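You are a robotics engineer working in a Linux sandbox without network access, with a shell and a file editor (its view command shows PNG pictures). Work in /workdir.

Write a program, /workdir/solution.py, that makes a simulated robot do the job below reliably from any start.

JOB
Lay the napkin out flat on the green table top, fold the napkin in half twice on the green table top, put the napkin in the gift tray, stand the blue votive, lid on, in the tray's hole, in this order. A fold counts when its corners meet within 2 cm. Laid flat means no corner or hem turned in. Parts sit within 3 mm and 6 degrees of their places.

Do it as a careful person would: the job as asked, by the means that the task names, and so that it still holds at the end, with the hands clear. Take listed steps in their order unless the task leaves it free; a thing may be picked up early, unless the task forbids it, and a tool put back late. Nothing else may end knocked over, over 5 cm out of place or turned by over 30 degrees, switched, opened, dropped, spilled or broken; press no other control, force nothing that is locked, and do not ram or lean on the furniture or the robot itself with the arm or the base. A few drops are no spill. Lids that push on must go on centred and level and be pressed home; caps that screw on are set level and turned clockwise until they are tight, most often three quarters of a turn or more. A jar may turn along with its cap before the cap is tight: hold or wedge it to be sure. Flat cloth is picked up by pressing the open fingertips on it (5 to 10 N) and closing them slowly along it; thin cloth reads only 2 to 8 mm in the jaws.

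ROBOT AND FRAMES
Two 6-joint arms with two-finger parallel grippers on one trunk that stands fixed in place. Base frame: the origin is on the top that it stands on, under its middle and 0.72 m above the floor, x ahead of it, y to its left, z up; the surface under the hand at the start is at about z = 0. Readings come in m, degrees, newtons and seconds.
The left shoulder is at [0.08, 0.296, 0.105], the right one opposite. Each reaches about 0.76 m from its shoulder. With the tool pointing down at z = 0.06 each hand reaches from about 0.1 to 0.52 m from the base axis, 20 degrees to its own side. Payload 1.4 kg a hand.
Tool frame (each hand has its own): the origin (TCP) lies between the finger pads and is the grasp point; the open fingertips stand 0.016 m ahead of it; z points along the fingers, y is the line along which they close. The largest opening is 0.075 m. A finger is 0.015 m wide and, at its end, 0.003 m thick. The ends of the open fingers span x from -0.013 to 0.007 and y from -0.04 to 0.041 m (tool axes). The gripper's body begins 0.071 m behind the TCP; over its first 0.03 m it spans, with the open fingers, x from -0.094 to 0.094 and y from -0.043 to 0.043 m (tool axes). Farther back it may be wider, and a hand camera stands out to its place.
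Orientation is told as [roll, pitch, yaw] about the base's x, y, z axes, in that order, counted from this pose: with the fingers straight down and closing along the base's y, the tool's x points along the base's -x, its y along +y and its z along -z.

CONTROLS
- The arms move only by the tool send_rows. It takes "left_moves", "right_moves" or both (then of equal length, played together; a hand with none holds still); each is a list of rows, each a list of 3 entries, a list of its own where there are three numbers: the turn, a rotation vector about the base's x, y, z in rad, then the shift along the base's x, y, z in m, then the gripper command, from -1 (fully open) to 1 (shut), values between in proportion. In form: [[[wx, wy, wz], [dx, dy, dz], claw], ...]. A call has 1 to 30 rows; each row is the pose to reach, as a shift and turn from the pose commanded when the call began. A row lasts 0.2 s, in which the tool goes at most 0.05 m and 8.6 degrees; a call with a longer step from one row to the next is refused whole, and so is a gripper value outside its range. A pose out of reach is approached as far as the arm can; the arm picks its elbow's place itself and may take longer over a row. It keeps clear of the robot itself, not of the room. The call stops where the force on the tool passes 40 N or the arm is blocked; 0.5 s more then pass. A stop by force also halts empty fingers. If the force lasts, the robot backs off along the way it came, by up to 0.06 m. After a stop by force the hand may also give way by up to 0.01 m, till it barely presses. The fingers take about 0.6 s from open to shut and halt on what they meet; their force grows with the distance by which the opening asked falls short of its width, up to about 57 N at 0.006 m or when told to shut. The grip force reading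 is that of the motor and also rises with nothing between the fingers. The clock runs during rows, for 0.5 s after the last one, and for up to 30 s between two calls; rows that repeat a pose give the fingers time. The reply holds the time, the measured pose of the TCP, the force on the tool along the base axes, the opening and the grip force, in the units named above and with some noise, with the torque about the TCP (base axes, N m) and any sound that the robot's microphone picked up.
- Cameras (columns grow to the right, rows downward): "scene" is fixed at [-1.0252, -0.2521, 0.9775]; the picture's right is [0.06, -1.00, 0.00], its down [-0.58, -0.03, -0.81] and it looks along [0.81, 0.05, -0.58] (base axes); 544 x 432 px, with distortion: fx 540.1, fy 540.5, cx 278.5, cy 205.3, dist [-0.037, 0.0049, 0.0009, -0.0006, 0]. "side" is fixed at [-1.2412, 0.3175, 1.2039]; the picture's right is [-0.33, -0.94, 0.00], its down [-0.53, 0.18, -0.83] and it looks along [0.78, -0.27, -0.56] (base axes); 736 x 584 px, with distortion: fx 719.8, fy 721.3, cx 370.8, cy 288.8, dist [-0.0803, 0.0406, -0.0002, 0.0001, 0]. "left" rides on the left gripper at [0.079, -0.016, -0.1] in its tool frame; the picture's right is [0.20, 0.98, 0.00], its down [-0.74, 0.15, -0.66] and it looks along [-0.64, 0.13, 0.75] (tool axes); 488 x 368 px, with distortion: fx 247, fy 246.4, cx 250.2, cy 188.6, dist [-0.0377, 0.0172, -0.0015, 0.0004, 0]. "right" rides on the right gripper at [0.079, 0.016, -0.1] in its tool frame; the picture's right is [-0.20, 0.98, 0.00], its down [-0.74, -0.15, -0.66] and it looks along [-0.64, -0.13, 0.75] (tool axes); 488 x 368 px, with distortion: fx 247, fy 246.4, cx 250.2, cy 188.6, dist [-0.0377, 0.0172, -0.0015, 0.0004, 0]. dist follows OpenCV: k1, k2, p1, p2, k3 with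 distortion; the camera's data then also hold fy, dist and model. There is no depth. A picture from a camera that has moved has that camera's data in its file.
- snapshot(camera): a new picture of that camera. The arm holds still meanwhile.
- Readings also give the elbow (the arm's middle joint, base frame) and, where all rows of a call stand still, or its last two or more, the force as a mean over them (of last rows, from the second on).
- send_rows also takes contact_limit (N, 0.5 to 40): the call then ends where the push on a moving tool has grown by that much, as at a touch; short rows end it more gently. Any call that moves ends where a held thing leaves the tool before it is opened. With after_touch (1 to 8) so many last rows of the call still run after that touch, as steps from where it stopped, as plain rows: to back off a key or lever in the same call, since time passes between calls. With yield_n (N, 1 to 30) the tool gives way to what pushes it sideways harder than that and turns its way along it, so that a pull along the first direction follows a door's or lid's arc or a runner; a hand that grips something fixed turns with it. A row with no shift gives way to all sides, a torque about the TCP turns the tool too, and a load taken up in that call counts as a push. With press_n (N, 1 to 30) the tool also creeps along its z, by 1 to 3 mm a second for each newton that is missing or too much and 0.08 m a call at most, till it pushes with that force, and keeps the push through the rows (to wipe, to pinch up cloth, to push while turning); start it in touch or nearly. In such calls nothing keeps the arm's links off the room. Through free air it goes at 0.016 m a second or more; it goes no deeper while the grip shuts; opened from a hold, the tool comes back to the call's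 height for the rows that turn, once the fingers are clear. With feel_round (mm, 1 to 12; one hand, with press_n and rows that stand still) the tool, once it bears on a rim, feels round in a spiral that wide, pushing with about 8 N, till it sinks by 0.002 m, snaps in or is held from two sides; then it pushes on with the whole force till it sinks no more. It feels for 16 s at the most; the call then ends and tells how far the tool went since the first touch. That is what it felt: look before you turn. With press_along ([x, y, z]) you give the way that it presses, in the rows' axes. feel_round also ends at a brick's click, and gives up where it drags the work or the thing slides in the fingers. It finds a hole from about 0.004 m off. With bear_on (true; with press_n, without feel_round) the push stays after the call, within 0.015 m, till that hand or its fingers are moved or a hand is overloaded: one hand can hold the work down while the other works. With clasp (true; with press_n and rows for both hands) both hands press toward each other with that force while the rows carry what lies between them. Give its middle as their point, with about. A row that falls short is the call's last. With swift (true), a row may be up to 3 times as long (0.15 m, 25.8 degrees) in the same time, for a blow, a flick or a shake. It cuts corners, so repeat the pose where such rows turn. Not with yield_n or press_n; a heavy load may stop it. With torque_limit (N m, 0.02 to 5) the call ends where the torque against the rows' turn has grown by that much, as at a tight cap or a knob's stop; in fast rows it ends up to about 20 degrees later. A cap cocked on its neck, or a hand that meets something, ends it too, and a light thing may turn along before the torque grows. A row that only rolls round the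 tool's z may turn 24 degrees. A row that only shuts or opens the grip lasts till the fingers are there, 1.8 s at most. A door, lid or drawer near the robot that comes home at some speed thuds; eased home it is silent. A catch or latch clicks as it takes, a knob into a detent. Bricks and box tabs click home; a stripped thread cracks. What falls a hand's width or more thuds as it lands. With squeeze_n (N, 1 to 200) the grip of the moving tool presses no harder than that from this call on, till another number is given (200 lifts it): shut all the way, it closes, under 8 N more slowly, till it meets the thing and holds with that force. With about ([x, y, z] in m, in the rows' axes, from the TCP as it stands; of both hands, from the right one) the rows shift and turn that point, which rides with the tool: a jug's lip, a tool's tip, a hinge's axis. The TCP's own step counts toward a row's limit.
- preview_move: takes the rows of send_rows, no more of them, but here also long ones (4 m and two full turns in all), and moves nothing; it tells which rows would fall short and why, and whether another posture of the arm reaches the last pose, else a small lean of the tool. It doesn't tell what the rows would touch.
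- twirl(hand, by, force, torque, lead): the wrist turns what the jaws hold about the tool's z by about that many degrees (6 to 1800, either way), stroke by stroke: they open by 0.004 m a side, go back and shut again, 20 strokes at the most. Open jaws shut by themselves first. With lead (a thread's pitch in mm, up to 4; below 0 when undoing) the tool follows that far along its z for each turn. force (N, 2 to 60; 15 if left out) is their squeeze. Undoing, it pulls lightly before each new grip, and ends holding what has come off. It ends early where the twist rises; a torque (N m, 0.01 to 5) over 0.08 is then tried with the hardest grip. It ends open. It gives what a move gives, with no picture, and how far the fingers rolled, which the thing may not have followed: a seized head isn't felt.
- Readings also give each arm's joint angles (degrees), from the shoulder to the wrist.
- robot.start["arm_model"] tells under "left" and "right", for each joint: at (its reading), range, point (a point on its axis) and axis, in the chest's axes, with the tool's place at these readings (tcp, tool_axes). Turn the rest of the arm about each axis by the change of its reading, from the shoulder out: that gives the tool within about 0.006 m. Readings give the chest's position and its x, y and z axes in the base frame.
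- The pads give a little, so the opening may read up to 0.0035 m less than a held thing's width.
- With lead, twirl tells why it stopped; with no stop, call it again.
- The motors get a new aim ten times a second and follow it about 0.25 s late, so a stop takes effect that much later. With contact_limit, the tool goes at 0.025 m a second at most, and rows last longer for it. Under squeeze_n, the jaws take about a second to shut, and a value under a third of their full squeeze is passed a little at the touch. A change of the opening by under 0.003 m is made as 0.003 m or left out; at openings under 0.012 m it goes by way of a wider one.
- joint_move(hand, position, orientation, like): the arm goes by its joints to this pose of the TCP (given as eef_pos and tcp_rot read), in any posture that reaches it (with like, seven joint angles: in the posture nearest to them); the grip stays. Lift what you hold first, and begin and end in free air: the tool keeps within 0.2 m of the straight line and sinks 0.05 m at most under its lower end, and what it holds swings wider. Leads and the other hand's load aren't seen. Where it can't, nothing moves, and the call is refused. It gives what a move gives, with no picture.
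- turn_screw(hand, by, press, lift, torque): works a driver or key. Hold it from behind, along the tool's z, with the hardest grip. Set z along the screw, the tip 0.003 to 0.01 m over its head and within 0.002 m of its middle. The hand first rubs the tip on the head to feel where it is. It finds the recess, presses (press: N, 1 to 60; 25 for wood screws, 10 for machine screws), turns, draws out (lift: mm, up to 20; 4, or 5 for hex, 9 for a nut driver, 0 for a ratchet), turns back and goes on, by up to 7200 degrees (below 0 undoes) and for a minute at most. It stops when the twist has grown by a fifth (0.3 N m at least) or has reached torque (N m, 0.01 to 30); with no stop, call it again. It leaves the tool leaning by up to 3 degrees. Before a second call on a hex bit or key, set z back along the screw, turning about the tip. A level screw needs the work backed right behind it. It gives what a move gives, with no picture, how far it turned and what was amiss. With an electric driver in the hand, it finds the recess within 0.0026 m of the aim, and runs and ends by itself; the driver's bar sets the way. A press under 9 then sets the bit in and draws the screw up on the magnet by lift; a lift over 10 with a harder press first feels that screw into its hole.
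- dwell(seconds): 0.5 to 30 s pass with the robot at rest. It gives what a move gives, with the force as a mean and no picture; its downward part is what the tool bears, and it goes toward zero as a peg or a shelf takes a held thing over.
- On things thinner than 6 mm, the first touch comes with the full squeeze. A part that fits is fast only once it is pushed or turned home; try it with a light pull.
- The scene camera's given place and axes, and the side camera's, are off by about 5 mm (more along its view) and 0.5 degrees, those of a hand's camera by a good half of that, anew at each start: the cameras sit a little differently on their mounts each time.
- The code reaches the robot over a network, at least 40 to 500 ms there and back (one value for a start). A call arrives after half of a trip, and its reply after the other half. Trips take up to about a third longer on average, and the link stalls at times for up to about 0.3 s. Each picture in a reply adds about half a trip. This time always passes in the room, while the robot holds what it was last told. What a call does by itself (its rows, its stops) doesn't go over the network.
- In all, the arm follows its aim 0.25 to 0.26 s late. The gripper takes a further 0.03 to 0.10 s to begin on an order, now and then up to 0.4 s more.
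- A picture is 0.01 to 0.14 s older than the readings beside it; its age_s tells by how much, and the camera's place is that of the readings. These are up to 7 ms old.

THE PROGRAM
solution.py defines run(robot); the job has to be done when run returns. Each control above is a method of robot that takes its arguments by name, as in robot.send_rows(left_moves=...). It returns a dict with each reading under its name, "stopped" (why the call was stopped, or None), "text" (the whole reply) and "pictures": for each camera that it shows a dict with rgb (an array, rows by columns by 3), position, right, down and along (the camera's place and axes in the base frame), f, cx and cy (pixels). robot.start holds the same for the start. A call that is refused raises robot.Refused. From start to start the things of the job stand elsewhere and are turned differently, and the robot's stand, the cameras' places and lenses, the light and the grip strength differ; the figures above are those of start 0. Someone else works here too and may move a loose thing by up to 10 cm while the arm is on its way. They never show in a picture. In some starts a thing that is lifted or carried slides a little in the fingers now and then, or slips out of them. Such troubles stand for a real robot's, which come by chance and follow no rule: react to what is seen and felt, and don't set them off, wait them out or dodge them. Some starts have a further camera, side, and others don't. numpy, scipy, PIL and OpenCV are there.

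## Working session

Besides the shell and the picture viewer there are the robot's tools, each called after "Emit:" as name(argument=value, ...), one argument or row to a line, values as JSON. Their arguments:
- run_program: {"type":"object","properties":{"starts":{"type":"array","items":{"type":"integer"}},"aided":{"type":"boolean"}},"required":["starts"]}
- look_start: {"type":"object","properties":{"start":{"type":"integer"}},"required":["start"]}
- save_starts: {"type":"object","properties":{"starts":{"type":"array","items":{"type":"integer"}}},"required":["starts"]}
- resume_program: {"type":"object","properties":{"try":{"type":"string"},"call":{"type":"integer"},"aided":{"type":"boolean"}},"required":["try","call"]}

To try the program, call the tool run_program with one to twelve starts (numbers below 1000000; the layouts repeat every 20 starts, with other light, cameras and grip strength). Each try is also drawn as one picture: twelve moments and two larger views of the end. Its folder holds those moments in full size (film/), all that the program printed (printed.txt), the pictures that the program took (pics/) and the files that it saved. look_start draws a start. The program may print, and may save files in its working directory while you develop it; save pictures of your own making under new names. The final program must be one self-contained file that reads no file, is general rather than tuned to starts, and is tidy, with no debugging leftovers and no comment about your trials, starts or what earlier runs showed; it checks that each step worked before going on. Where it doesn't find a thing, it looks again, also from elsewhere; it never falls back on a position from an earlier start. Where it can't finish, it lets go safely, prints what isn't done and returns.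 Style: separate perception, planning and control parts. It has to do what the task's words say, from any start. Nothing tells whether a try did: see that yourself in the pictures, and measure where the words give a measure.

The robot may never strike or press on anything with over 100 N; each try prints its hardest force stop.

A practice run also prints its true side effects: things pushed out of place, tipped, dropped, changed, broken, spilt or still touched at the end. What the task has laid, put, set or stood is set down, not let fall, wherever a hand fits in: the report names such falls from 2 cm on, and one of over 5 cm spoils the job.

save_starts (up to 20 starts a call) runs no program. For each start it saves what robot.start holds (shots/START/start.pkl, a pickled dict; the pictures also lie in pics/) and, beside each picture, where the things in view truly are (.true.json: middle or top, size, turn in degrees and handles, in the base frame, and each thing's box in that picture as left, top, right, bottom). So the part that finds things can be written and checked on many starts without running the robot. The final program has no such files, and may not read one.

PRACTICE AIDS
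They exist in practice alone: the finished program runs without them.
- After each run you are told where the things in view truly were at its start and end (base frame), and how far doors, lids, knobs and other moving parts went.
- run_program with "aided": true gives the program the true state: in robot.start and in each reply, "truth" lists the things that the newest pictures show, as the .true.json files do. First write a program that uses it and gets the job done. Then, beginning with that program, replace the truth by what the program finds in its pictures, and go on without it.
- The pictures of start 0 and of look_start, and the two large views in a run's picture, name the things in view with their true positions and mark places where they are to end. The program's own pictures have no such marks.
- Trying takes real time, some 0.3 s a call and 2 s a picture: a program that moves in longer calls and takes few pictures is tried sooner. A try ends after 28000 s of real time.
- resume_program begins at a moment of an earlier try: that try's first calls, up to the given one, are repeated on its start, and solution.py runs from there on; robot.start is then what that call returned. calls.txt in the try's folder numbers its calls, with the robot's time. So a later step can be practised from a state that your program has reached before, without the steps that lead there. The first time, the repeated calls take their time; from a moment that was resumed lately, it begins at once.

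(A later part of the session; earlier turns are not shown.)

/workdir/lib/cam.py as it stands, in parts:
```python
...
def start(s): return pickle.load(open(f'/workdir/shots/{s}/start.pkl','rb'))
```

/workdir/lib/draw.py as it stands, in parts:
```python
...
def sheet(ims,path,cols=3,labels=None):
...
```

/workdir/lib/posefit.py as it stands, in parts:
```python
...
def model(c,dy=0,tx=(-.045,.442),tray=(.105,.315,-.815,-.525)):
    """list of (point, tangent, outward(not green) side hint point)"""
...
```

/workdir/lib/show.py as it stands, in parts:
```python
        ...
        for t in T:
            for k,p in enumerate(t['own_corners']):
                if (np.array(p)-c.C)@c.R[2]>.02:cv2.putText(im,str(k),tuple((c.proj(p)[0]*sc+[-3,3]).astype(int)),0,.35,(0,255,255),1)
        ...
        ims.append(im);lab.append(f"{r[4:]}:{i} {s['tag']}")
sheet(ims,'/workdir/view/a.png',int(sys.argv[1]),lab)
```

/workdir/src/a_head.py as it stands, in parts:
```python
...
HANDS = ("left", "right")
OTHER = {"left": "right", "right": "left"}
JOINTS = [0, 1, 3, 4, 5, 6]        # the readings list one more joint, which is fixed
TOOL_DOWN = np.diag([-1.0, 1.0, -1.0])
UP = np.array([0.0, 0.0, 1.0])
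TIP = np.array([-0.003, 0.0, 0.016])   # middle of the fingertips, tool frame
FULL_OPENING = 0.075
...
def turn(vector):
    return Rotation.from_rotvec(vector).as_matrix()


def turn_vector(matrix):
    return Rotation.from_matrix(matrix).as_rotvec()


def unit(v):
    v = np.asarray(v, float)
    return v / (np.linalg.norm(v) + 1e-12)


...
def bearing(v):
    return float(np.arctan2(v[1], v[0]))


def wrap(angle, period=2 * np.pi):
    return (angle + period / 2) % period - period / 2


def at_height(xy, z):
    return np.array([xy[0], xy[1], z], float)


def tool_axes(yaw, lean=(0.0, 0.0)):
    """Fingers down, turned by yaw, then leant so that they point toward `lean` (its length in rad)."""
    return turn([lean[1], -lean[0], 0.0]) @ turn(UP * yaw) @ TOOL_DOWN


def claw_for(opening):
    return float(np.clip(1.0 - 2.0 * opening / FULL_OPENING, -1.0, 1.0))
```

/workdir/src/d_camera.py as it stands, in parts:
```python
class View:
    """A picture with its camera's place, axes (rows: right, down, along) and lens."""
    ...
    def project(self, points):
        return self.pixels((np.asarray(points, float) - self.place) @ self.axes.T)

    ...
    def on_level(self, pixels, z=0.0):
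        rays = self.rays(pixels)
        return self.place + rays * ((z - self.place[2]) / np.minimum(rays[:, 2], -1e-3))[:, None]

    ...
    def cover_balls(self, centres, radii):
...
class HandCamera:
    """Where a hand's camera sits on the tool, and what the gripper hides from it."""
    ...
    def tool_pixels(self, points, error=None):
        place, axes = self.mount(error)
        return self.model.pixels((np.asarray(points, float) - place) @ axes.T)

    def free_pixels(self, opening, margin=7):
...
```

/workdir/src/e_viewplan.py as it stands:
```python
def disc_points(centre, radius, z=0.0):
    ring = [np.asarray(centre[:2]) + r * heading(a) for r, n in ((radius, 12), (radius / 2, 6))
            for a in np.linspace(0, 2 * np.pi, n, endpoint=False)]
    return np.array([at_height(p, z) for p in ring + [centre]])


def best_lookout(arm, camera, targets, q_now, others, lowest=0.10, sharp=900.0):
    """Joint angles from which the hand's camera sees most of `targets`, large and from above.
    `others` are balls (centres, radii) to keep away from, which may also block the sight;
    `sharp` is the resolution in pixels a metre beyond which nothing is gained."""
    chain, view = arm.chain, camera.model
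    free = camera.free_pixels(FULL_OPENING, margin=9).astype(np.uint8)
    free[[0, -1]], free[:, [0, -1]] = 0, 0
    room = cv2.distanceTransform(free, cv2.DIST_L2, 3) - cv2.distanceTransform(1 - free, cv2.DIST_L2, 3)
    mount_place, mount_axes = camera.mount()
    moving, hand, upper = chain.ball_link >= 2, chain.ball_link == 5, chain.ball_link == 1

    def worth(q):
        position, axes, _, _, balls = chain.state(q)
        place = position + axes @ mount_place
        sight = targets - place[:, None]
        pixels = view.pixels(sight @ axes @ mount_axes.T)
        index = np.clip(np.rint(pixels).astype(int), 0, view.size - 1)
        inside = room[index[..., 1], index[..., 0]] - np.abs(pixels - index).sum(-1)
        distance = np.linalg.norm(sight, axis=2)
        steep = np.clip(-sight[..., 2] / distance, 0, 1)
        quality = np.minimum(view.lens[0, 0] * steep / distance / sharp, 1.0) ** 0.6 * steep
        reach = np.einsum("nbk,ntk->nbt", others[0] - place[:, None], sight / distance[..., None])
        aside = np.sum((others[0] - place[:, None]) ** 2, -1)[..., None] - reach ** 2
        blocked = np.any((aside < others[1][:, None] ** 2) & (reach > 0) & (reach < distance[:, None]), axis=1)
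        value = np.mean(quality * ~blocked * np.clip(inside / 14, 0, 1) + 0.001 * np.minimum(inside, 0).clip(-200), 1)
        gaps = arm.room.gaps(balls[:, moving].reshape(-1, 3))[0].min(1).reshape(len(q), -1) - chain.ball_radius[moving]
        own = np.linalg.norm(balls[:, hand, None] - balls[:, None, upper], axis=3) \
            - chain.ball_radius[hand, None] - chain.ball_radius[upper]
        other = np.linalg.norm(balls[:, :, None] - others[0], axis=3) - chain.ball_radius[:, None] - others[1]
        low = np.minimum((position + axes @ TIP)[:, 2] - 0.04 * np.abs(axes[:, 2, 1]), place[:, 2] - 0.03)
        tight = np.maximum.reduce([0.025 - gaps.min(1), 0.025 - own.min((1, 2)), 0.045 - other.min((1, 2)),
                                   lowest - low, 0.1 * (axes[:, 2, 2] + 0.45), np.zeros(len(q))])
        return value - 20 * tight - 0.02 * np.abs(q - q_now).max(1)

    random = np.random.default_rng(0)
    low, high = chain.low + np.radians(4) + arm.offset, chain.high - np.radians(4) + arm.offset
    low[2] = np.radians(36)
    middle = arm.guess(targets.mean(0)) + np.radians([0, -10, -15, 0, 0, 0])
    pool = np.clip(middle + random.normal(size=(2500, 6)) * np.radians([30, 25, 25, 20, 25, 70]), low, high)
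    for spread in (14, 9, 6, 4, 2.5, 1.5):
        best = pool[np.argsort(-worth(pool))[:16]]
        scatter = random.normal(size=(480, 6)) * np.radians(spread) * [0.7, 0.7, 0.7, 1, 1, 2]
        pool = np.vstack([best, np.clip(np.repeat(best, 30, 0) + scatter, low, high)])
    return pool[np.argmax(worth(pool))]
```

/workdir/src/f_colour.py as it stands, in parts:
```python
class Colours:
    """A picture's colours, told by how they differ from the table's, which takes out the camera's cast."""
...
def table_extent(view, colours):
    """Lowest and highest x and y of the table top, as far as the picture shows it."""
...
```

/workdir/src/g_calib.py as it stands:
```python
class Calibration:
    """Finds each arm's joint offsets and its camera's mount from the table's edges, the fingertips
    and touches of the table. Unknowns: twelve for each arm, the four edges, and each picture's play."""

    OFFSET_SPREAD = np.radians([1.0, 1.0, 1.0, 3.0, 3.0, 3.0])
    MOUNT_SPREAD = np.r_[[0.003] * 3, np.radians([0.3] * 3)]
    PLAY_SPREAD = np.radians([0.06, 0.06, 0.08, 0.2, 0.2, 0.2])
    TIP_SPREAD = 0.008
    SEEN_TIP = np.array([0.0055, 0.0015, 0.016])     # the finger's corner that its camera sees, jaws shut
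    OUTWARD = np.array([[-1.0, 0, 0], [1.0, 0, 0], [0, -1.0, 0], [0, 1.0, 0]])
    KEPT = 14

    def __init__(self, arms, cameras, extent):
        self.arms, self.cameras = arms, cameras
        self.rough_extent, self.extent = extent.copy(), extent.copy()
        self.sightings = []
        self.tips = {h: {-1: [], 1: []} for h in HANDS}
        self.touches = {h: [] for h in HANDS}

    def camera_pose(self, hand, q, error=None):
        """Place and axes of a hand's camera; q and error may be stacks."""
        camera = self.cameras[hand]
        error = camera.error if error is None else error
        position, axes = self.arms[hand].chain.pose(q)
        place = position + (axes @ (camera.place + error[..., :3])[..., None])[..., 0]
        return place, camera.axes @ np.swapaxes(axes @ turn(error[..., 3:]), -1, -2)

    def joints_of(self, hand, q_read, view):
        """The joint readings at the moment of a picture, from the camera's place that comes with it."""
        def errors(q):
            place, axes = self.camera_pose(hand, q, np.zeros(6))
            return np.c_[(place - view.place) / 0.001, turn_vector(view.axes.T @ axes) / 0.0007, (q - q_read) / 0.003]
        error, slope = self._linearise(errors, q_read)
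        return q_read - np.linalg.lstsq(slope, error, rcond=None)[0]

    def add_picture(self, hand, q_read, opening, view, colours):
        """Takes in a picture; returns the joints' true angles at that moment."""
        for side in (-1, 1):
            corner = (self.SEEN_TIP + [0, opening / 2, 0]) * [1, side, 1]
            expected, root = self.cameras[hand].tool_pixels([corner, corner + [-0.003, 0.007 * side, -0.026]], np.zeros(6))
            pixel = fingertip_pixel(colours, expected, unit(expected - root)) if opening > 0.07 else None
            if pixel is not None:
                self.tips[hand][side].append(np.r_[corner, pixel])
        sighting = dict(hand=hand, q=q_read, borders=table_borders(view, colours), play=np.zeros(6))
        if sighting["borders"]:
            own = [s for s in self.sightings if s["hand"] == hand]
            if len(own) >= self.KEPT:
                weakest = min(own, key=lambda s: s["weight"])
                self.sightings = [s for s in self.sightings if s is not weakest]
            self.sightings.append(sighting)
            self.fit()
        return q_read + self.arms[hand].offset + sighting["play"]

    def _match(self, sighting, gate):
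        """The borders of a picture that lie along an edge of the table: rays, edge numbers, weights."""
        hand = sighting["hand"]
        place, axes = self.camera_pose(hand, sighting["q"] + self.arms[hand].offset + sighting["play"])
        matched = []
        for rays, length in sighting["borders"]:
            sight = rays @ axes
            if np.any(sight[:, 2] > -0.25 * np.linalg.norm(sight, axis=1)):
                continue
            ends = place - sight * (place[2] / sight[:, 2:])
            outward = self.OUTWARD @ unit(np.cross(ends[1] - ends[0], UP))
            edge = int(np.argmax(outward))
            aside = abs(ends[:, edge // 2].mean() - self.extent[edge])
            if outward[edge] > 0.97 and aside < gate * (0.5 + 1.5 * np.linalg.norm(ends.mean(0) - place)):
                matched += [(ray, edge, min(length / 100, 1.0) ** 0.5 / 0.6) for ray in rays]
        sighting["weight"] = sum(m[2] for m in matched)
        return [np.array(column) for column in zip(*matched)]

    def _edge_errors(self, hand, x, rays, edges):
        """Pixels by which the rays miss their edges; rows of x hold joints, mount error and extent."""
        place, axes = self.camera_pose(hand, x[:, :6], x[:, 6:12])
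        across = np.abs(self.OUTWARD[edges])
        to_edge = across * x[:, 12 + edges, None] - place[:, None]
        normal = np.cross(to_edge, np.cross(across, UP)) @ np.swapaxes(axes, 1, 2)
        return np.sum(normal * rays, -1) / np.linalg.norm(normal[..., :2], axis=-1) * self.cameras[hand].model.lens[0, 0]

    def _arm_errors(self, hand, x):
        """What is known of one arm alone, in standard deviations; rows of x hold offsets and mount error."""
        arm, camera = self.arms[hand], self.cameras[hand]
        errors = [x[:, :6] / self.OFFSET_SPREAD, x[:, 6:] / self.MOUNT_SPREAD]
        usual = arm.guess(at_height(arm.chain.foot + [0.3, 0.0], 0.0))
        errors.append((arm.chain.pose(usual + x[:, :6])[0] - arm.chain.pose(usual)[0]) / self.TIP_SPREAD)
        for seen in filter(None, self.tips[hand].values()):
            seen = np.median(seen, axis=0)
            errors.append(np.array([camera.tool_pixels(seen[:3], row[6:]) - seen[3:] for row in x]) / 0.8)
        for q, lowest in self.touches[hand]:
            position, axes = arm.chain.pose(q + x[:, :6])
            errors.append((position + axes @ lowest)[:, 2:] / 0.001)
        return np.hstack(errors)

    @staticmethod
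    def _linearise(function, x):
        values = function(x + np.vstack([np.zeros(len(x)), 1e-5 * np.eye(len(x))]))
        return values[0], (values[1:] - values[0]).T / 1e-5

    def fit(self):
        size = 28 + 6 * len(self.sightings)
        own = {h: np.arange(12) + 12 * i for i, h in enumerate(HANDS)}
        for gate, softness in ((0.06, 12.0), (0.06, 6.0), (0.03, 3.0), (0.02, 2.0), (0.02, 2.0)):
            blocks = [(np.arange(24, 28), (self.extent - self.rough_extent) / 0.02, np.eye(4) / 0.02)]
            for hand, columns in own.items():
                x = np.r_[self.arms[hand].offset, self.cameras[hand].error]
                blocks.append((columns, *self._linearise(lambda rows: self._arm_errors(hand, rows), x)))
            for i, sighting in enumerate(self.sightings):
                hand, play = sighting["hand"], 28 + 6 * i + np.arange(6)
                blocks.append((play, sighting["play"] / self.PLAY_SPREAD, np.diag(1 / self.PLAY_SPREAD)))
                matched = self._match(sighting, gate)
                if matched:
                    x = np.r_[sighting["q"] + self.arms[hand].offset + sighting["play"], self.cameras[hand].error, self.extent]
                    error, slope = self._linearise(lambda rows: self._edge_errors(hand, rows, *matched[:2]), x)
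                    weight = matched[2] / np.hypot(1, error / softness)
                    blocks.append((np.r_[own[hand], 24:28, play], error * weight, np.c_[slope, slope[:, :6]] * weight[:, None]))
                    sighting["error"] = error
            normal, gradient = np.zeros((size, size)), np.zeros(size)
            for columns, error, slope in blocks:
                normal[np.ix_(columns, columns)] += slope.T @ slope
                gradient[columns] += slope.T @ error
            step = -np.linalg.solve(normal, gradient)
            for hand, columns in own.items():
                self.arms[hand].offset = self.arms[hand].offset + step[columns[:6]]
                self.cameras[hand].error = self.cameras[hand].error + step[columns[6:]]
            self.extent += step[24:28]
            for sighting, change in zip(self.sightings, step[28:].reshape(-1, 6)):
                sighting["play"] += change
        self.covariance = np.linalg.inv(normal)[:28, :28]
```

```bash
cd /workdir
cat > src/b_kin.py <<'E'
class Chain:
    """Kinematics of one arm, and the balls that stand for its links. Joint angles may be stacks."""

    # centre (tool frame) and radius: fingers, their rails, the gripper's body and the camera
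    HAND_BALLS = np.array([
        [-0.020, 0.050, -0.055, 0.025], [-0.020, -0.050, -0.055, 0.025],
        [-0.075, 0.045, -0.068, 0.020], [-0.075, -0.045, -0.068, 0.020],
        [-0.044, 0.000, -0.095, 0.048], [0.083, 0.0, -0.106, 0.028], [0.035, 0.0, -0.112, 0.018]])

    def __init__(self, model, chest):
        self.rest = np.radians(np.array(model["at"])[JOINTS])
        limits = np.radians(np.array(model["range"])[JOINTS])
        self.low, self.high = limits[:, 0], limits[:, 1]
        self.points = np.array(model["point"])[JOINTS] + chest
        axes = np.array(model["axis"])[JOINTS]
        self.axes = axes / np.linalg.norm(axes, axis=1, keepdims=True)
        self.skew = np.array([np.cross(np.eye(3), a) for a in self.axes])
        self.skew2 = self.skew @ self.skew
        self.tcp = np.array(model["tcp"]) + chest
        u, _, vt = np.linalg.svd(np.array(model["tool_axes"]).T)
        self.tool = u @ vt
        self.foot = self.points[0][:2]
        shoulder, elbow, wrist, motor, roll = self.points[1:]
        outward = unit(self.axes[4] * (self.axes[4] @ (motor - roll)))
        balls = [(shoulder + (elbow - shoulder) * s, 0.04, 1) for s in (0.2, 0.45, 0.7)]
        balls += [(elbow, 0.055, 1)] + [(elbow + (wrist - elbow) * s, 0.045, 2) for s in (0.35, 0.7)]
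        balls += [(wrist, 0.042, 2), (motor + 0.02 * outward, 0.046, 3), (roll, 0.04, 4)]
        balls += [(self.tcp + self.tool @ b[:3], b[3], 5) for b in self.HAND_BALLS]
        self.ball_centre, self.ball_radius, self.ball_link = (np.array(column) for column in zip(*balls))

    def frames(self, q):
        """The turn and shift of each link from where it is at the model's readings."""
        change = (q - self.rest)[..., None, None]
        spins = np.eye(3) + np.sin(change) * self.skew + (1 - np.cos(change)) * self.skew2
        slides = self.points[:, :, None] - spins @ self.points[:, :, None]
        turns, shifts = spins.copy(), slides.copy()
        for i in range(1, 6):
            shifts[..., i, :, :] = shifts[..., i - 1, :, :] + turns[..., i - 1, :, :] @ slides[..., i, :, :]
            turns[..., i, :, :] = turns[..., i - 1, :, :] @ spins[..., i, :, :]
        return turns, shifts[..., 0]

    def pose(self, q):
        turns, shifts = self.frames(q)
        return turns[..., 5, :, :] @ self.tcp + shifts[..., 5, :], turns[..., 5, :, :] @ self.tool

    def state(self, q, base=0.0):
        """TCP, tool axes, a point and the direction of each joint's axis, and the balls' centres."""
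        turns, shifts = self.frames(q)
        shifts = shifts + base
        points = (turns @ self.points[:, :, None])[..., 0] + shifts
        axes = (turns @ self.axes[:, :, None])[..., 0]
        balls = (turns[..., self.ball_link, :, :] @ self.ball_centre[:, :, None])[..., 0] + shifts[..., self.ball_link, :]
        hand = turns[..., 5, :, :]
        return hand @ self.tcp + shifts[..., 5, :], hand @ self.tool, points, axes, balls


class Room:
    """What the links must keep off: the table, the wall with its sill, the mast and the arms' feet."""

    SILL_DEPTH = 0.058
    MAST_FOOT_RADIUS = 0.05

    def __init__(self, table_back, feet):
        self.table_back = table_back
        posts = [([0.0, 0.0, 0.03], [-0.17, 0.0, 0.56], 0.03), (np.zeros(3), UP * 0.04, self.MAST_FOOT_RADIUS)]
        posts += [(at_height(f, 0.0), at_height(f, 0.11), 0.06) for f in feet]
        self.roots, self.tops, self.radii = (np.array(column, float) for column in zip(*posts))
        self.margins = np.r_[0.003, 0.008, [0.022] * len(posts)]

    def gaps(self, centres):
        """Room left between each centre and each obstacle, and the direction that leads away from it."""
        span, offset = self.tops - self.roots, centres[..., None, :] - self.roots
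        offset = offset - span * np.clip(np.sum(offset * span, -1) / np.sum(span * span, -1), 0, 1)[..., None]
        length = np.linalg.norm(offset, axis=-1)
        planes = np.stack([centres[..., 2], self.table_back - self.SILL_DEPTH - centres[..., 0]], -1)
        normals = np.broadcast_to([UP, [-1.0, 0.0, 0.0]], planes.shape + (3,))
        return (np.concatenate([planes, length - self.radii], -1) - self.margins,
                np.concatenate([normals, offset / length[..., None]], -2))


class Arm:
    """One arm in true joint angles: the motors' readings plus the calibrated offsets."""

    LIMIT_MARGIN = np.radians(2.0)
    OWN_MARGIN, NEIGHBOUR_MARGIN = 0.022, 0.008

    def __init__(self, model, chest):
        self.chain = Chain(model, chest)
        self.offset, self.base = np.zeros(6), np.zeros(3)
        self.room = None

    def limits(self):
        """The joints' ranges, less the postures that are stretched out or folded back."""
        low = np.maximum(self.chain.low + self.LIMIT_MARGIN, np.radians([-180, -42, 32, -180, 15, -180]))
        high = np.minimum(self.chain.high - self.LIMIT_MARGIN, np.radians([180, 180, 165, 180, 165, 180]))
        return low + self.offset, high + self.offset

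    def read_pose(self, q):
        return self.chain.pose(q - self.offset)

    def tip(self, q):
        position, axes = self.chain.pose(q)
        return position + self.base + axes @ TIP, axes

    def balls(self, q):
        return self.chain.state(q, self.base)[4]

    def facing(self, xy):
        """The yaw at which the hand faces away from its own foot."""
        return bearing(np.asarray(xy[:2]) - self.chain.foot)

    def guess(self, point):
        return np.r_[self.facing(point), np.radians([15.0, 95.0, 70.0, 90.0, 0.0])]

    def _gaps(self, balls, neighbour):
        """For the balls from the forearm on: room left to each obstacle, and the way out."""
        chain = self.chain
        moving, upper = chain.ball_link >= 2, chain.ball_link == 1
        centres, radii = balls[..., moving, :], chain.ball_radius[moving, None]
        gaps, away = self.room.gaps(centres)
        own_reach = np.where(chain.ball_link[moving, None] == 5, chain.ball_radius[upper] + self.OWN_MARGIN, -1.0)
        obstacles = [(balls[..., None, upper, :], own_reach)]
        if neighbour is not None:
            obstacles.append((neighbour[..., None, :, :], chain.ball_radius + self.NEIGHBOUR_MARGIN))
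        for others, reach in obstacles:
            apart = centres[..., None, :] - others
            length = np.linalg.norm(apart, axis=-1)
            gaps = np.concatenate([gaps, length - reach], -1)
            away = np.concatenate([away, apart / length[..., None]], -2)
        return gaps - radii, away

    def clearance(self, q, neighbour):
        """The least room that each posture leaves; `neighbour` holds the other arm's balls."""
        _, _, points, _, balls = self.chain.state(q, self.base)
        outreach = (points[..., 5, :2] - self.chain.foot) * np.stack([np.cos(q[..., 0]), np.sin(q[..., 0])], -1)
        return np.minimum(self._gaps(balls, neighbour)[0].min((-1, -2)), outreach.sum(-1) - 0.06)

    def reach(self, point, axes):
        """Joint angles for a stack of tool axes with the fingertips at `point`, and which of them do it."""
        low, high = self.limits()
        q = np.tile(self.guess(point), (len(axes), 1))
        q[:, 5] = wrap(q[0, 0] - np.arctan2(-axes[:, 0, 1], axes[:, 1, 1]))
        for _ in range(14):
            q = np.clip(q, low, high)
            position, tool, points, spins, _ = self.chain.state(q, self.base)
            tip = position + tool @ TIP
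            error = np.c_[point - tip, 0.2 * turn_vector(axes @ np.swapaxes(tool, 1, 2))]
            slopes = np.concatenate([np.cross(spins, tip[:, None] - points), 0.2 * spins], -1)
            step = np.linalg.solve(slopes @ np.swapaxes(slopes, 1, 2) + 1e-5 * np.eye(6), slopes @ error[..., None])[..., 0]
            q = q + step * np.minimum(1.0, 0.5 / (np.abs(step).max(1, keepdims=True) + 1e-12))
        return np.clip(q, low, high), np.linalg.norm(error, axis=1) < 0.001

    def follow(self, point, wanted, q, neighbour, stiff=1.0):
        """Joint angles near q that put the fingertips at `point`, with the tool as near to `wanted` as
        limits and obstacles allow. Returns them with the miss in metres."""
        chain, (low, high) = self.chain, self.limits()
        moving = np.nonzero(chain.ball_link >= 2)[0]
        q, weight = np.clip(q, low, high), 0.006 * stiff
        for _ in range(40):
            position, axes, points, spins, balls = chain.state(q, self.base)
            tip = position + axes @ TIP
            gaps, away = self._gaps(balls, neighbour)
            hits = np.nonzero(gaps < 0)
            ball = moving[hits[0]]
            pushes = np.sum(np.cross(spins, balls[ball, None] - points) * away[hits][:, None], -1)
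            pushes *= np.arange(6) <= chain.ball_link[ball, None]
            error = np.r_[point - tip, weight * turn_vector(wanted @ axes.T), -0.5 * gaps[hits]]
            jacobian = np.vstack([np.cross(spins, tip - points).T, weight * spins.T, 0.5 * pushes])
            free = np.ones(6, bool)
            for _ in range(4):
                J = jacobian * free
                step = np.linalg.solve(J.T @ J + 2e-6 * np.eye(6), J.T @ error)
                blocked = ((q <= low) & (step < 0)) | ((q >= high) & (step > 0))
                if not blocked.any():
                    break
                free &= ~blocked
            size = np.abs(step).max()
            q = np.clip(q + step * min(1.0, 0.15 / (size + 1e-12)), low, high)
            if size < 3e-4:
                break
        return q, float(np.linalg.norm(error[:3]) - min(gaps.min(), 0.0))

    def route(self, start, goal, neighbour, floor):
        """Postures through which straight moves of the joints lead to `goal`, clear of everything and
        with the fingers above `floor`; None if none are found."""
        def room(q):
            tip, axes = self.tip(q)
            return np.minimum(self.clearance(q, neighbour), tip[..., 2] - 0.04 * np.abs(axes[..., 2, 1]) - floor)

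        def clear(a, b, samples):
            share = np.linspace(0, 1, samples + 2)[1:-1, None, None]
            allowed = np.minimum(room(a), 0) * (1 - share[..., 0]) + np.minimum(room(b), 0) * share[..., 0] - 0.003
            return np.all(room(a + (b - a) * share) > allowed, axis=0)

        def length(a, b):
            return np.linalg.norm((b - a) * [1.3, 1.0, 1.0, 0.8, 0.8, 0.6], axis=-1)

        if clear(start[None], goal[None], 30)[0]:
            return [goal]
        random = np.random.default_rng(0)
        for spread in (0.25, 0.45, 0.8):
            vias = start + (goal - start) * random.uniform(0, 1, (400, 1)) + random.normal(0, spread, (400, 6))
            vias = np.clip(vias, *self.limits())
            vias = vias[room(vias) > 0.005]
            vias = vias[np.argsort(length(start, vias) + length(vias, goal))][:150]
            if not len(vias):
                continue
            first, last = vias[clear(start[None], vias, 12)], vias[clear(vias, goal[None], 12)]
            pairs = sorted(((a, b) for a in first[:15] for b in last[:15]),
                           key=lambda p: length(start, p[0]) + length(*p) + length(p[1], goal))
            for a, b in pairs[:60]:
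                if clear(np.array([start, a, b]), np.array([a, b, goal]), 30).all():
                    return [a, b, goal]
        return None
E
cat > src/c_motion.py <<'E'
class Move:
    """A goal for one hand: fingertip place, tool axes and opening; what is left out stays."""

    def __init__(self, point=None, axes=None, opening=None):
        self.point = None if point is None else np.asarray(point, float)
        self.axes, self.opening = axes, opening


class Motion:
    """Turns goals into rows, sends them and keeps track of what is commanded."""

    ROW_SHIFT, ROW_TURN, CALL_ROWS = 0.046, np.radians(8.2), 30

    def __init__(self, robot, model):
        self.robot = robot
        self.reply = robot.start
        chest = np.array(robot.start["chest position"])
        self.arms = {h: Arm(model[h], chest) for h in HANDS}
        self.commanded = {h: self.read_joints(h) for h in HANDS}
        self.opening = {h: FULL_OPENING for h in HANDS}

    def reading(self, hand, name):
        return np.array(self.reply[f"{hand}_{name}"], float)

    def read_joints(self, hand):
        """The joint readings, refined by the TCP's reading, which has the finer steps."""
        chain = self.arms[hand].chain
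        q = np.radians(self.reading(hand, "joint angles")[JOINTS])
        position, _, points, spins, _ = chain.state(q)
        J = np.cross(spins, position - points).T
        return q + J.T @ np.linalg.solve(J @ J.T + 0.005 * np.eye(3), self.reading(hand, "eef_pos") - position)

    def joints(self, hand):
        return self.read_joints(hand) + self.arms[hand].offset

    def aimed_joints(self, hand):
        return self.commanded[hand] + self.arms[hand].offset

    def tip(self, hand):
        return self.arms[hand].tip(self.joints(hand))

    def aim(self, hand):
        return self.arms[hand].tip(self.aimed_joints(hand))

    def balls(self, hand):
        return self.arms[hand].balls(self.aimed_joints(hand))

    def plan(self, goals, speed=0.18, least_rows=1, start=None):
        """Rows (true joint angles, opening) for each hand along straight legs through its goals,
        and the worst miss on the way."""
        goals = {h: g if isinstance(g, list) else [g] for h, g in goals.items()}
        latest = {h: self.aimed_joints(h) for h in HANDS} | (start or {})
        paths = {h: [(latest[h], self.opening[h])] for h in goals}
        wanted = {h: self.arms[h].tip(latest[h]) for h in goals}
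        worst = 0.0
        for leg in range(max(len(g) for g in goals.values())):
            legs, count = {}, least_rows
            for hand, moves in goals.items():
                move = moves[leg] if leg < len(moves) else Move()
                point, axes = wanted[hand]
                end = (point if move.point is None else move.point, axes if move.axes is None else move.axes)
                axes_at, angle = self._swing(self.arms[hand], point, axes, *end)
                opening = paths[hand][-1][1]
                legs[hand] = (point, end[0], axes_at, opening, opening if move.opening is None else move.opening)
                count = max(count, np.linalg.norm(end[0] - point) / (0.2 * speed), 1.05 * angle / self.ROW_TURN)
                wanted[hand] = end
            count = int(np.ceil(count - 1e-6))
            for share in np.arange(1, count + 1) / count:
                row = {}
                for hand, (a, b, axes_at, open_a, open_b) in legs.items():
                    neighbour = self.arms[OTHER[hand]].balls(latest[OTHER[hand]])
                    latest[hand], miss = self.arms[hand].follow(a + (b - a) * share, axes_at(share), latest[hand], neighbour)
                    row[hand] = (latest[hand], open_a + (open_b - open_a) * share)
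                    worst = max(worst, miss)
                self._append(paths, row)
        return {h: p[1:] for h, p in paths.items()}, worst

    @staticmethod
    def _swing(arm, start, start_axes, end, end_axes):
        """The tool's axes along a leg, turning the way that the wrist's roll allows, and the angle."""
        def split(point, axes):
            tilt = unit(np.cross(-UP, axes[:, 2])) * np.arccos(np.clip(-axes[2, 2], -1, 1))
            facing = arm.facing(point)
            return tilt, facing + wrap(yaw_of(axes) - facing)
        (tilt_a, yaw_a), (tilt_b, yaw_b) = split(start, start_axes), split(end, end_axes)

        def axes_at(share):
            return turn(tilt_a + (tilt_b - tilt_a) * share) @ tool_axes(yaw_a + (yaw_b - yaw_a) * share)
        return axes_at, float(np.hypot(np.linalg.norm(tilt_b - tilt_a), yaw_b - yaw_a))

    def _append(self, paths, row):
        """Adds a row, in as many parts as the limits on one step ask for."""
        for parts in range(1, 200):
            shares = np.linspace(0, 1, parts + 1)
            steps = {h: np.array([paths[h][-1][0] + (q - paths[h][-1][0]) * s for s in shares]) for h, (q, _) in row.items()}
            poses = [self.arms[h].read_pose(steps[h]) for h in row]
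            if all(np.linalg.norm(np.diff(p, axis=0), axis=1).max() <= self.ROW_SHIFT
                   and np.linalg.norm(turn_vector(r[1:] @ np.swapaxes(r[:-1], 1, 2)), axis=1).max() <= self.ROW_TURN
                   for p, r in poses):
                break
        for hand, (_, opening) in row.items():
            before = paths[hand][-1][1]
            paths[hand] += list(zip(steps[hand][1:], before + (opening - before) * shares[1:]))

    def play(self, paths, rest=0, **options):
        """Sends the rows; returns why they were stopped, or None."""
        paths = {h: p + [p[-1]] * rest for h, p in paths.items()}
        for first in range(0, len(next(iter(paths.values()))), self.CALL_ROWS):
            rows, part = {}, {h: p[first:first + self.CALL_ROWS] for h, p in paths.items()}
            for hand, path in part.items():
                arm = self.arms[hand]
                p0, r0 = arm.chain.pose(self.commanded[hand])
                poses = [(*arm.read_pose(q), opening) for q, opening in path]
                rows[f"{hand}_moves"] = [[turn_vector(r @ r0.T).tolist(), (p - p0).tolist(), claw_for(opening)]
                                         for p, r, opening in poses]
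            self.reply = self.robot.send_rows(**rows, **options)
            stopped = self.reply["stopped"]
            for hand, path in part.items():
                self.commanded[hand] = path[-1][0] - self.arms[hand].offset
                self.opening[hand] = path[-1][1]
                if "press_n" not in options and not stopped and self._astray(hand):
                    stopped = "fell short"
            if stopped or "press_n" in options:
                self.commanded.update({h: self.read_joints(h) for h in part})
            if stopped:
                return stopped
        return None

    def _astray(self, hand):
        (point, axes), (aim, aim_axes) = self.tip(hand), self.aim(hand)
        return np.linalg.norm(point - aim) > 0.018 or np.linalg.norm(turn_vector(axes @ aim_axes.T)) > 0.1

    def go(self, goals, speed=0.18, least_rows=1, **options):
        """Moves the fingertips along straight legs."""
        paths, miss = self.plan(goals, speed, least_rows)
        return "out of reach" if miss > 0.015 else self.play(paths, **options)

    def travel(self, hand, q, opening=None, floor=0.085):
        """Moves a hand through free air to a posture, rising first if it is low."""
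        arm, paths = self.arms[hand], {hand: []}
        point, _ = self.aim(hand)
        if point[2] < floor:
            paths, _ = self.plan({hand: Move(at_height(point, floor + 0.01))})
        paths[hand].insert(0, (self.aimed_joints(hand), self.opening[hand]))
        route = arm.route(paths[hand][-1][0], q, self.balls(OTHER[hand]), floor)
        if route is None:
            return "no way"
        for via in route:
            self._append(paths, {hand: (via, self.opening[hand] if opening is None else opening)})
        return self.play({hand: paths[hand][1:]}, rest=1)
E
python - <<'E'
p='/workdir/src/a_head.py';s=open(p).read()
s=s.replace('''def claw_for''','''def yaw_of(axes):
    """The yaw of the tool once its lean is taken out."""
    tilt = unit(np.cross(-UP, axes[:, 2])) * np.arccos(np.clip(-axes[2, 2], -1, 1))
    return bearing(-(turn(-tilt) @ axes)[:, 0])


def claw_for''')
s=s.replace("TIP = np.array([-0.003, 0.0, 0.016])","TIP = np.array([0.002, 0.0, 0.016])")
open(p,'w').write(s)

p='/workdir/src/g_calib.py';s=open(p).read()
s=s.replace('''    """Finds each arm's joint offsets and its camera's mount from the table's edges, the fingertips
    and touches of the table. Unknowns: twelve for each arm, the four edges, and each picture's play."""

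    OFFSET_SPREAD = np.radians([1.0, 1.0, 1.0, 3.0, 3.0, 3.0])
    MOUNT_SPREAD = np.r_[[0.003] * 3, np.radians([0.3] * 3)]
    PLAY_SPREAD = np.radians([0.06, 0.06, 0.08, 0.2, 0.2, 0.2])
    TIP_SPREAD = 0.008
''','''    """Finds each arm's joint offsets, the shift of its base and its camera's mount from the table's
    edges and the fingertips in its pictures. The edges' places and each picture's play are found too."""

    ARM_SPREAD = np.r_[np.radians([0.4, 0.5, 0.5, 3.0, 3.0, 3.0]), [0.02] * 3, [0.003] * 3, np.radians([0.35] * 3)]
    PLAY_SPREAD = np.radians([0.06, 0.06, 0.08, 0.2, 0.2, 0.2])
    HOME, HOME_SPREAD = np.array([0.3, 0.24, 0.115]), np.array([0.003, 0.003, 0.0015])   # where readings are truest
''')
s=s.replace('''        self.touches = {h: [] for h in HANDS}
''','''        self.home = {h: a.reach(self.HOME * [1, np.sign(a.chain.foot[1]), 1], TOOL_DOWN[None])[0][0] for h, a in arms.items()}
''')
a=s.index("    def camera_pose");b=s.index("    def joints_of")
s=s[:a]+'''    def unknowns(self, hand):
        return np.r_[self.arms[hand].offset, self.arms[hand].base, self.cameras[hand].error]

    def camera_pose(self, hand, q_read, x=None):
        """Place and axes of a hand's camera for the unknowns x; both arguments may be stacks."""
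        camera, x = self.cameras[hand], self.unknowns(hand) if x is None else x
        position, axes = self.arms[hand].chain.pose(q_read + x[..., :6])
        place = position + x[..., 6:9] + (axes @ (camera.place + x[..., 9:12])[..., None])[..., 0]
        return place, camera.axes @ np.swapaxes(axes @ turn(x[..., 12:15]), -1, -2)

'''+s[b:]
s=s.replace("self.camera_pose(hand, q, np.zeros(6))","self.camera_pose(hand, q, np.zeros(15))")
s=s.replace('''"""Takes in a picture; returns the joints' true angles at that moment."""''','''"""Takes in a picture, and gives the view its camera's true place and axes."""''')
s=s.replace('''        return q_read + self.arms[hand].offset + sighting["play"]
''','''        view.place, view.axes = self.camera_pose(hand, q_read + sighting["play"])
''')
s=s.replace('''self.camera_pose(hand, sighting["q"] + self.arms[hand].offset + sighting["play"])''','''self.camera_pose(hand, sighting["q"] + sighting["play"])''')
s=s.replace('''    def _edge_errors(self, hand, x, rays, edges):
        """Pixels by which the rays miss their edges; rows of x hold joints, mount error and extent."""
        place, axes = self.camera_pose(hand, x[:, :6], x[:, 6:12])''','''    def _edge_errors(self, hand, q, x, rays, edges):
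        """Pixels by which the rays miss their edges; rows of x hold an arm's unknowns and the extent."""
        place, axes = self.camera_pose(hand, q, x)''').replace("x[:, 12 + edges, None]","x[:, 15 + edges, None]")
a=s.index("    def _arm_errors");b=s.index("    @staticmethod")
s=s[:a]+'''    def _arm_errors(self, hand, x):
        """What is known of one arm alone, in standard deviations."""
        chain, home = self.arms[hand].chain, self.home[hand]
        errors = [x / self.ARM_SPREAD, (chain.pose(home + x[:, :6])[0] + x[:, 6:9] - chain.pose(home)[0]) / self.HOME_SPREAD]
        for seen in filter(None, self.tips[hand].values()):
            seen = np.median(seen, axis=0)
            errors.append(np.array([self.cameras[hand].tool_pixels(seen[:3], row[9:]) - seen[3:] for row in x]) / 0.8)
        return np.hstack(errors)

'''+s[b:]
a=s.index("    def fit(self)")
s=s[:a]+'''    def fit(self):
        size = 34 + 6 * len(self.sightings)
        own, edges = {h: np.arange(15) + 15 * i for i, h in enumerate(HANDS)}, np.arange(30, 34)
        for gate, softness in ((0.06, 12.0), (0.06, 6.0), (0.03, 3.0), (0.02, 1.5), (0.02, 1.5)):
            blocks = [(edges, (self.extent - self.rough_extent) / 0.02, np.eye(4) / 0.02)]
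            for hand, columns in own.items():
                blocks.append((columns, *self._linearise(lambda x: self._arm_errors(hand, x), self.unknowns(hand))))
            for i, sighting in enumerate(self.sightings):
                hand, play = sighting["hand"], 34 + 6 * i + np.arange(6)
                spread = self.PLAY_SPREAD * np.hypot(1, np.linalg.norm(sighting["play"] / self.PLAY_SPREAD) / 2.5)
                blocks.append((play, sighting["play"] / spread, np.diag(1 / spread)))
                matched, q = self._match(sighting, gate), sighting["q"] + sighting["play"]
                if matched:
                    error, slope = self._linearise(lambda x: self._edge_errors(hand, q, x, *matched[:2]),
                                                   np.r_[self.unknowns(hand), self.extent])
                    weight = matched[2] / np.hypot(1, error / softness)
                    blocks.append((np.r_[own[hand], edges, play], error * weight, np.c_[slope, slope[:, :6]] * weight[:, None]))
            normal, gradient = np.zeros((size, size)), np.zeros(size)
            for columns, error, slope in blocks:
                normal[np.ix_(columns, columns)] += slope.T @ slope
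                gradient[columns] += slope.T @ error
            step = -np.linalg.solve(normal, gradient)
            for hand, columns in own.items():
                arm, camera = self.arms[hand], self.cameras[hand]
                arm.offset, arm.base, camera.error = np.split(self.unknowns(hand) + step[columns], [6, 9])
            self.extent += step[edges]
            for sighting, change in zip(self.sightings, step[34:].reshape(-1, 6)):
                sighting["play"] += change
'''
open(p,'w').write(s)

p='/workdir/src/e_viewplan.py';s=open(p).read()
s=s.replace('''def best_lookout(arm, camera, targets, q_now, others, lowest=0.10, sharp=900.0):''','''def best_lookout(arm, camera, targets, q_now, neighbour, lowest=0.10, sharp=900.0):''')
s=s.replace("`others` are balls (centres, radii) to keep away from, which may also block the sight;","`neighbour` holds the other arm's balls, which may also block the sight;")
s=s.replace("    moving, hand, upper = chain.ball_link >= 2, chain.ball_link == 5, chain.ball_link == 1\n","")
s=s.replace("position, axes, _, _, balls = chain.state(q)","position, axes = chain.pose(q)\n        position = position + arm.base")
s=s.replace("others[0]","neighbour").replace("others[1][:, None]","chain.ball_radius[:, None]")
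a=s.index("        gaps = arm.room");b=s.index("        low = np.minimum((position")
s=s[:a]+s[b:]
s=s.replace('''np.maximum.reduce([0.025 - gaps.min(1), 0.025 - own.min((1, 2)), 0.045 - other.min((1, 2)),
                                   lowest - low, 0.1 * (axes[:, 2, 2] + 0.45), np.zeros(len(q))])''','''np.maximum.reduce([0.015 - arm.clearance(q, neighbour), lowest - low,
                                   0.1 * (axes[:, 2, 2] + 0.45), np.zeros(len(q))])''')
s=s.replace('''    low, high = chain.low + np.radians(4) + arm.offset, chain.high - np.radians(4) + arm.offset
    low[2] = np.radians(36)
''','''    low, high = arm.limits()
    low, high = low + 0.03, high - 0.03
''')
open(p,'w').write(s)
E
cat > src/h_eyes.py <<'E'
class Eyes:
    """Takes pictures and hands them on with true camera poses, colours and the robot masked out."""

    def __init__(self, motion, start):
        self.motion = motion
        self.tints = {}
        self.scene = self._prepare("scene", start["pictures"]["scene"])
        extent = table_extent(self.scene, self.scene.colours)
        self.room = Room(extent[1] - 0.02, [arm.chain.foot for arm in motion.arms.values()])
        self.cameras = {}
        for hand, arm in motion.arms.items():
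            arm.room = self.room
            self.cameras[hand] = HandCamera(View(start["pictures"][hand]), *arm.chain.pose(motion.read_joints(hand)))
        self.calibration = Calibration(motion.arms, self.cameras, extent)
        for hand in HANDS:
            self._prepare(hand, start["pictures"][hand])

    def _prepare(self, camera, picture):
        view, motion = View(picture), self.motion
        if camera in HANDS:
            opening = float(motion.reading(camera, "opening"))
            view.free = self.cameras[camera].free_pixels(opening)
        view.colours = Colours(view, self.tints.get(camera, self.tints.get("scene")))
        self.tints[camera] = view.colours.tint
        if camera in HANDS:
            q = self.calibration.joints_of(camera, motion.read_joints(camera), view)
            self.calibration.add_picture(camera, q, opening, view, view.colours)
            if len(self.calibration.sightings) > 2:
                self.room.table_back = self.calibration.extent[1]
        for hand, arm in motion.arms.items():
            seen = arm.chain.ball_link < (3 if hand == camera else 6)
            view.cover_balls(arm.balls(motion.joints(hand))[seen], arm.chain.ball_radius[seen])
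        return view

    def picture(self, camera):
        return self._prepare(camera, self.motion.robot.snapshot(camera=camera)["pictures"][camera])

    def look(self, hand, targets, **wishes):
        """Takes the hand to where it sees the targets well, and returns that view."""
        motion = self.motion
        q = best_lookout(motion.arms[hand], self.cameras[hand], targets, motion.joints(hand),
                         motion.balls(OTHER[hand]), **wishes)
        motion.travel(hand, q, FULL_OPENING)
        return self.picture(hand)
E
cat > lib/dev.py <<'E'
import pickle, glob, numpy as np, builtins, time, copy
for f in sorted(glob.glob('/workdir/src/[a-y]_*.py')): exec(compile(open(f).read(),f,'exec'))
np.set_printoptions(precision=3,suppress=True,linewidth=170)
S0=pickle.load(open('/workdir/shots/0/start.pkl','rb'));MODEL=S0['arm_model']
R=np.radians
def log(*a,**k):
    with open('log.txt','a') as f: builtins.print(*a,file=f,**k)
def slim(r): return {k:v for k,v in r.items() if k not in('pictures','text','arm_model','truth')}
class DevEyes(Eyes):
    """saves every prepared view"""
    def __init__(s,m,start): s.shots=[];s.tag='start';s.truth=start.get('truth');super().__init__(m,start)
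    def picture(s,c):
        r=s.motion.robot.snapshot(camera=c);s.truth=r.get('truth');return s._prepare(c,r['pictures'][c])
    def _prepare(s,c,p):
        v=super()._prepare(c,p)
        rec=dict(cam=c,tag=s.tag,pic=p,truth=s.truth,state=slim(s.motion.reply),place=v.place,axes=v.axes,free=np.packbits(v.free),tint=v.colours.tint)
        with open('shots.pkl','ab') as f: pickle.dump(rec,f)
        v.index=len(s.shots);s.shots.append(1);return v
    def nap(s):
        for t in s.truth or []:
            if t['name']=='napkin':return t
def load_shots(run):
    out=[]
    with open(f'/workdir/runs/{run}/shots.pkl','rb') as f:
        while True:
            try: out.append(pickle.load(f))
            except EOFError: break
    return out[0] if isinstance(out[0],list) else out
def view_of(s):
    v=View(s['pic'])
    if 'place' in s:
        v.place,v.axes=s['place'],s['axes'];v.free=np.unpackbits(s['free'])[:v.free.size].reshape(v.free.shape)>0
    v.colours=Colours(v,s.get('tint'));return v
def truth_of(s,name='napkin'):
    for t in s['truth'] or []:
        if t['name']==name:return t
def say(m,h,tag=''):
    L=m.reply;log(tag,h,L['clock'],'aim',m.aim(h)[0],'tip',m.tip(h)[0],'F',L[h+'_force'],'open',L[h+'_opening'],L[h+'_gripper_force'],(L['stopped'] or '')[:70])
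E
cat > /tmp/c2.py <<'E'
import sys; sys.path.insert(0,'/workdir/lib')
from dev import *
def load(r,n=None):
    S=load_shots(f'008_start{r}')
    class Rb: start=dict(S[0]['state'],pictures={s['cam']:s['pic'] for s in S if s['tag']=='start'})
    m=Motion(Rb,MODEL);e=Eyes(m,Rb.start);cnt={h:0 for h in HANDS}
    for s in S:
        h=s['cam']
        if h in HANDS and s['tag']!='start' and (n is None or cnt[h]<n):
            cnt[h]+=1;m.reply=s['state'];e._prepare(h,s['pic'])
    return m,e,S
for r in range(8):
    t=time.time();m,e,S=load(r);K=e.calibration;print(r,K.extent,'play',np.degrees(np.median(np.abs([s['play'] for s in K.sightings]),0)).round(2),'t',round(time.time()-t,1))
    part=[load(r,n)[1] for n in(0,1,2)]
    for h in HANDS:
        x=K.unknowns(h);tz=[];er=[]
        for s in S:
            if s['cam']==h and s['tag']=='touch':
                m.reply=s['state'];p,ax=m.tip(h);tz.append(round(1000*(p[2]-.015*abs(ax[2,1])-.005*abs(ax[2,0])),1))
        for e2 in part:
            # error of pinch point aimed from a far view, relative to full calibration
            s=[s for s in S if s['cam']==h and s['tag']=='far'][0];m.reply=s['state'];q=m.read_joints(h);v=View(s['pic'])
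            P=disc_points([.2,0],.15);v.place,v.axes=K.camera_pose(h,q);u=v.project(P);v.place,v.axes=e2.calibration.camera_pose(h,q);P2=v.on_level(u)
            a,a2=m.arms[h],e2.motion.arms[h];d=[]
            for p,p2 in zip(P,P2):
                qq,ok=a2.reach(p2,tool_axes(a2.facing(p2))[None])
                if ok[0]:d.append(a.tip(qq[0]-a2.offset+a.offset)[0]-p)
            er.append(np.abs(np.array(d)*1000).max(0).round(1))
        print('  ',h[0],np.degrees(x[:6]).round(1),(x[6:9]*1000).round(1),'touch',*tz,'err n=0,1,2',*er)
E
python /tmp/c2.py
```

```text
0 [-0.053  0.446 -1.007  0.368] play [0.   0.   0.01 0.06 0.06 0.04] t 1.7
   l [-0.1  0.1 -0.2  0.2 -1.3  4.2] [-0.9  8.   0.7] touch 1.2 1.5 err n=0,1,2 [5.6 6.4 1.9] [5.9 2.5 1.8] [5.  1.5 1.8]
   r [-0.3  0.6  0.1 -0.6 -2.2 -0.7] [ 0.1 -6.5  3.6] touch err n=0,1,2 [ 4.9 10.6  1.7] [7.2 6.5 1.5] [8.6 4.7 1.8]
1 [-0.053  0.444 -0.997  0.367] play [0.01 0.01 0.02 0.08 0.04 0.06] t 1.9
   l [-0.   0.2 -0.1 -0.9 -0.4 -2. ] [-4.5  1.3  1.3] touch 1.1 0.7 err n=0,1,2 [17.3 12.5  0.7] [4.3 4.2 0.7] [5.  1.8 0.7]
   r [-0.1  0.6 -0.2 -2.6 -2.2 -2.1] [-10.4  -7.3   3. ] touch 0.7 0.5 err n=0,1,2 [5.7 7.7 2.7] [3.6 1.1 2.6] [4.9 3.1 3.1]
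2 [-0.053  0.445 -1.003  0.366] play [0.   0.   0.01 0.05 0.04 0.04] t 1.9
   l [ 0.3  0.1 -0.5 -0.9  2.2  3. ] [-7.  -0.2 -0.1] touch 0.8 0.5 err n=0,1,2 [2.8 3.8 0.5] [6.  1.8 0.4] [4.8 1.  0.7]
   r [ 0.2  0.1  0.1 -1.7  0.5 -1.7] [-6.  -0.   3.2] touch 1.2 0.7 err n=0,1,2 [2.2 2.6 1.3] [5.4 2.2 1.2] [4.4 0.8 1.2]
3 [-0.052  0.446 -1.013  0.365] play [0.   0.01 0.02 0.07 0.06 0.04] t 1.9
   l [-0.1  0.4 -0.4  2.7 -1.2 -2. ] [ 9.5  1.  -2.2] touch 0.8 -0.3 err n=0,1,2 [5.9 5.  1. ] [5.4 1.8 1.1] [3.7 1.6 1.5]
   r [-0.3  0.2  0.1 -0.2 -2.1  2.1] [ 0.5 -7.2  1.6] touch 7.1 0.5 err n=0,1,2 [4.4 6.1 1.3] [3.6 2.2 0.6] [1.1 1.6 0.7]
4 [-0.053  0.446 -1.015  0.366] play [0.   0.01 0.01 0.06 0.05 0.02] t 1.9
   l [ 0.1  0.4 -0.4 -2.4 -0.2 -1.2] [-12.4   2.5   2.8] touch 1.1 1.2 err n=0,1,2 [13.9 11.2  1.3] [7.7 1.2 1.4] [5.7 1.9 1.2]
   r [-0.2  0.3  0.2 -1.1 -0.6  0. ] [-3.2 -2.2  2.8] touch 2.7 0.1 err n=0,1,2 [8.8 2.1 1. ] [7.5 2.9 0.9] [6.5 1.4 1.8]
5 [-0.052  0.446 -1.014  0.365] play [0.   0.   0.01 0.05 0.04 0.04] t 1.9
   l [ 0.1 -0.1 -0.3  3.   0.7 -4.8] [10.8 -4.9 -2.7] touch 1.1 0.6 err n=0,1,2 [ 8.7 11.8  1.4] [4.1 3.9 1.5] [1.2 1.9 0.9]
   r [-0.2  0.1 -0.   1.1 -0.9  2.2] [ 4.2 -4.6 -0. ] touch 13.5 0.4 err n=0,1,2 [3.6 4.7 0.9] [4.4 0.7 1. ] [3.2 0.8 1.1]
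6 [-0.055  0.443 -1.013  0.367] play [0.01 0.01 0.02 0.08 0.08 0.07] t 1.9
   l [-0.   0.5 -0.2  1.  -0.6  3.8] [3.3 5.6 0.4] touch 0.8 -0.1 err n=0,1,2 [8.2 8.8 1.1] [6.2 1.2 1.4] [5.4 1.  0.8]
   r [-0.3  0.4 -0.1  1.3 -1.3  0. ] [ 4.5 -2.1  1. ] touch 12.6 107.8 err n=0,1,2 [7.4 4.5 1.4] [3.9 4.3 1.1] [5.1 3.5 0.8]
7 [-0.052  0.444 -1.01   0.369] play [0.   0.01 0.02 0.06 0.08 0.07] t 1.9
   l [-0.1  0.  -0.3 -5.  -0.9  0.7] [-23.    6.3   2. ] touch 1.1 1.1 err n=0,1,2 [20.9 23.5  1. ] [6.4 2.1 0.8] [2.4 0.6 0.4]
   r [-0.2  0.2  0.   2.6 -0.5 -2.3] [11.9  3.9 -0.5] touch 18.8 114.7 err n=0,1,2 [16.  12.2  1. ] [2.4 4.1 0.9] [2.5 1.6 1.7]
```

```bash
cd /workdir; cat > /tmp/c5.py <<'E'
import sys; sys.path.insert(0,'/workdir/lib')
from dev import *
from draw import sheet
import os
os.makedirs('/workdir/data',exist_ok=True)
out=[]
for r in range(8):
    S=load_shots(f'008_start{r}')
    class Rb: start=dict(S[0]['state'],pictures={s['cam']:s['pic'] for s in S if s['tag']=='start'})
    m=Motion(Rb,MODEL);e=Eyes(m,Rb.start)
    for k in range(2):
      for s in S:
        h=s['cam']
        if h in HANDS and s['tag']!='start':
            m.reply=s['state'];v=e._prepare(h,s['pic'])
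            if k: out.append(dict(s,place=v.place,axes=v.axes,free=np.packbits(v.free),tint=v.colours.tint,run=r,truth=S[0]['truth']))
pickle.dump(out,open('/workdir/data/calib8.pkl','wb'))
E
python /tmp/c5.py; cat > /tmp/c6.py <<'E'
import sys; sys.path.insert(0,'/workdir/lib')
from dev import *
from draw import sheet
D=pickle.load(open('/workdir/data/calib8.pkl','rb'));ims=[]
for r in(0,1,2,4,5,7):
    s=[s for s in D if s['run']==r and s['tag']=='far'][0];v=view_of(s);T=truth_of(s);c=np.array(T['centre'])
    xs=c[0]+.12-np.arange(240)*.001;ys=c[1]+.17-np.arange(340)*.001
    G=np.dstack(np.meshgrid(xs,ys,[.001],indexing='ij'));u=v.project(G).astype(np.float32)
    im=cv2.remap(v.rgb,u,None,cv2.INTER_CUBIC);red=cv2.remap(v.colours.red,u,None,cv2.INTER_LINEAR)
    im=cv2.resize(im,None,fx=1.4,fy=1.4)
    for k,p in enumerate(T['own_corners']):
        q=(int((ys[0]-p[1])*1400),int((xs[0]-p[0])*1400));cv2.circle(im,q,2,(0,0,255),-1);cv2.putText(im,f'{k}',(q[0]+5,q[1]),0,.4,(0,0,255))
    ims+=[im,cv2.resize(cv2.applyColorMap(np.clip((red+.1)/1.0*255,0,255).astype(np.uint8),cv2.COLORMAP_TURBO)[...,::-1],None,fx=1.4,fy=1.4)]
sheet(ims,'/workdir/view/a.png',4)
E
python /tmp/c6.py
```

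```text
(no output)
```

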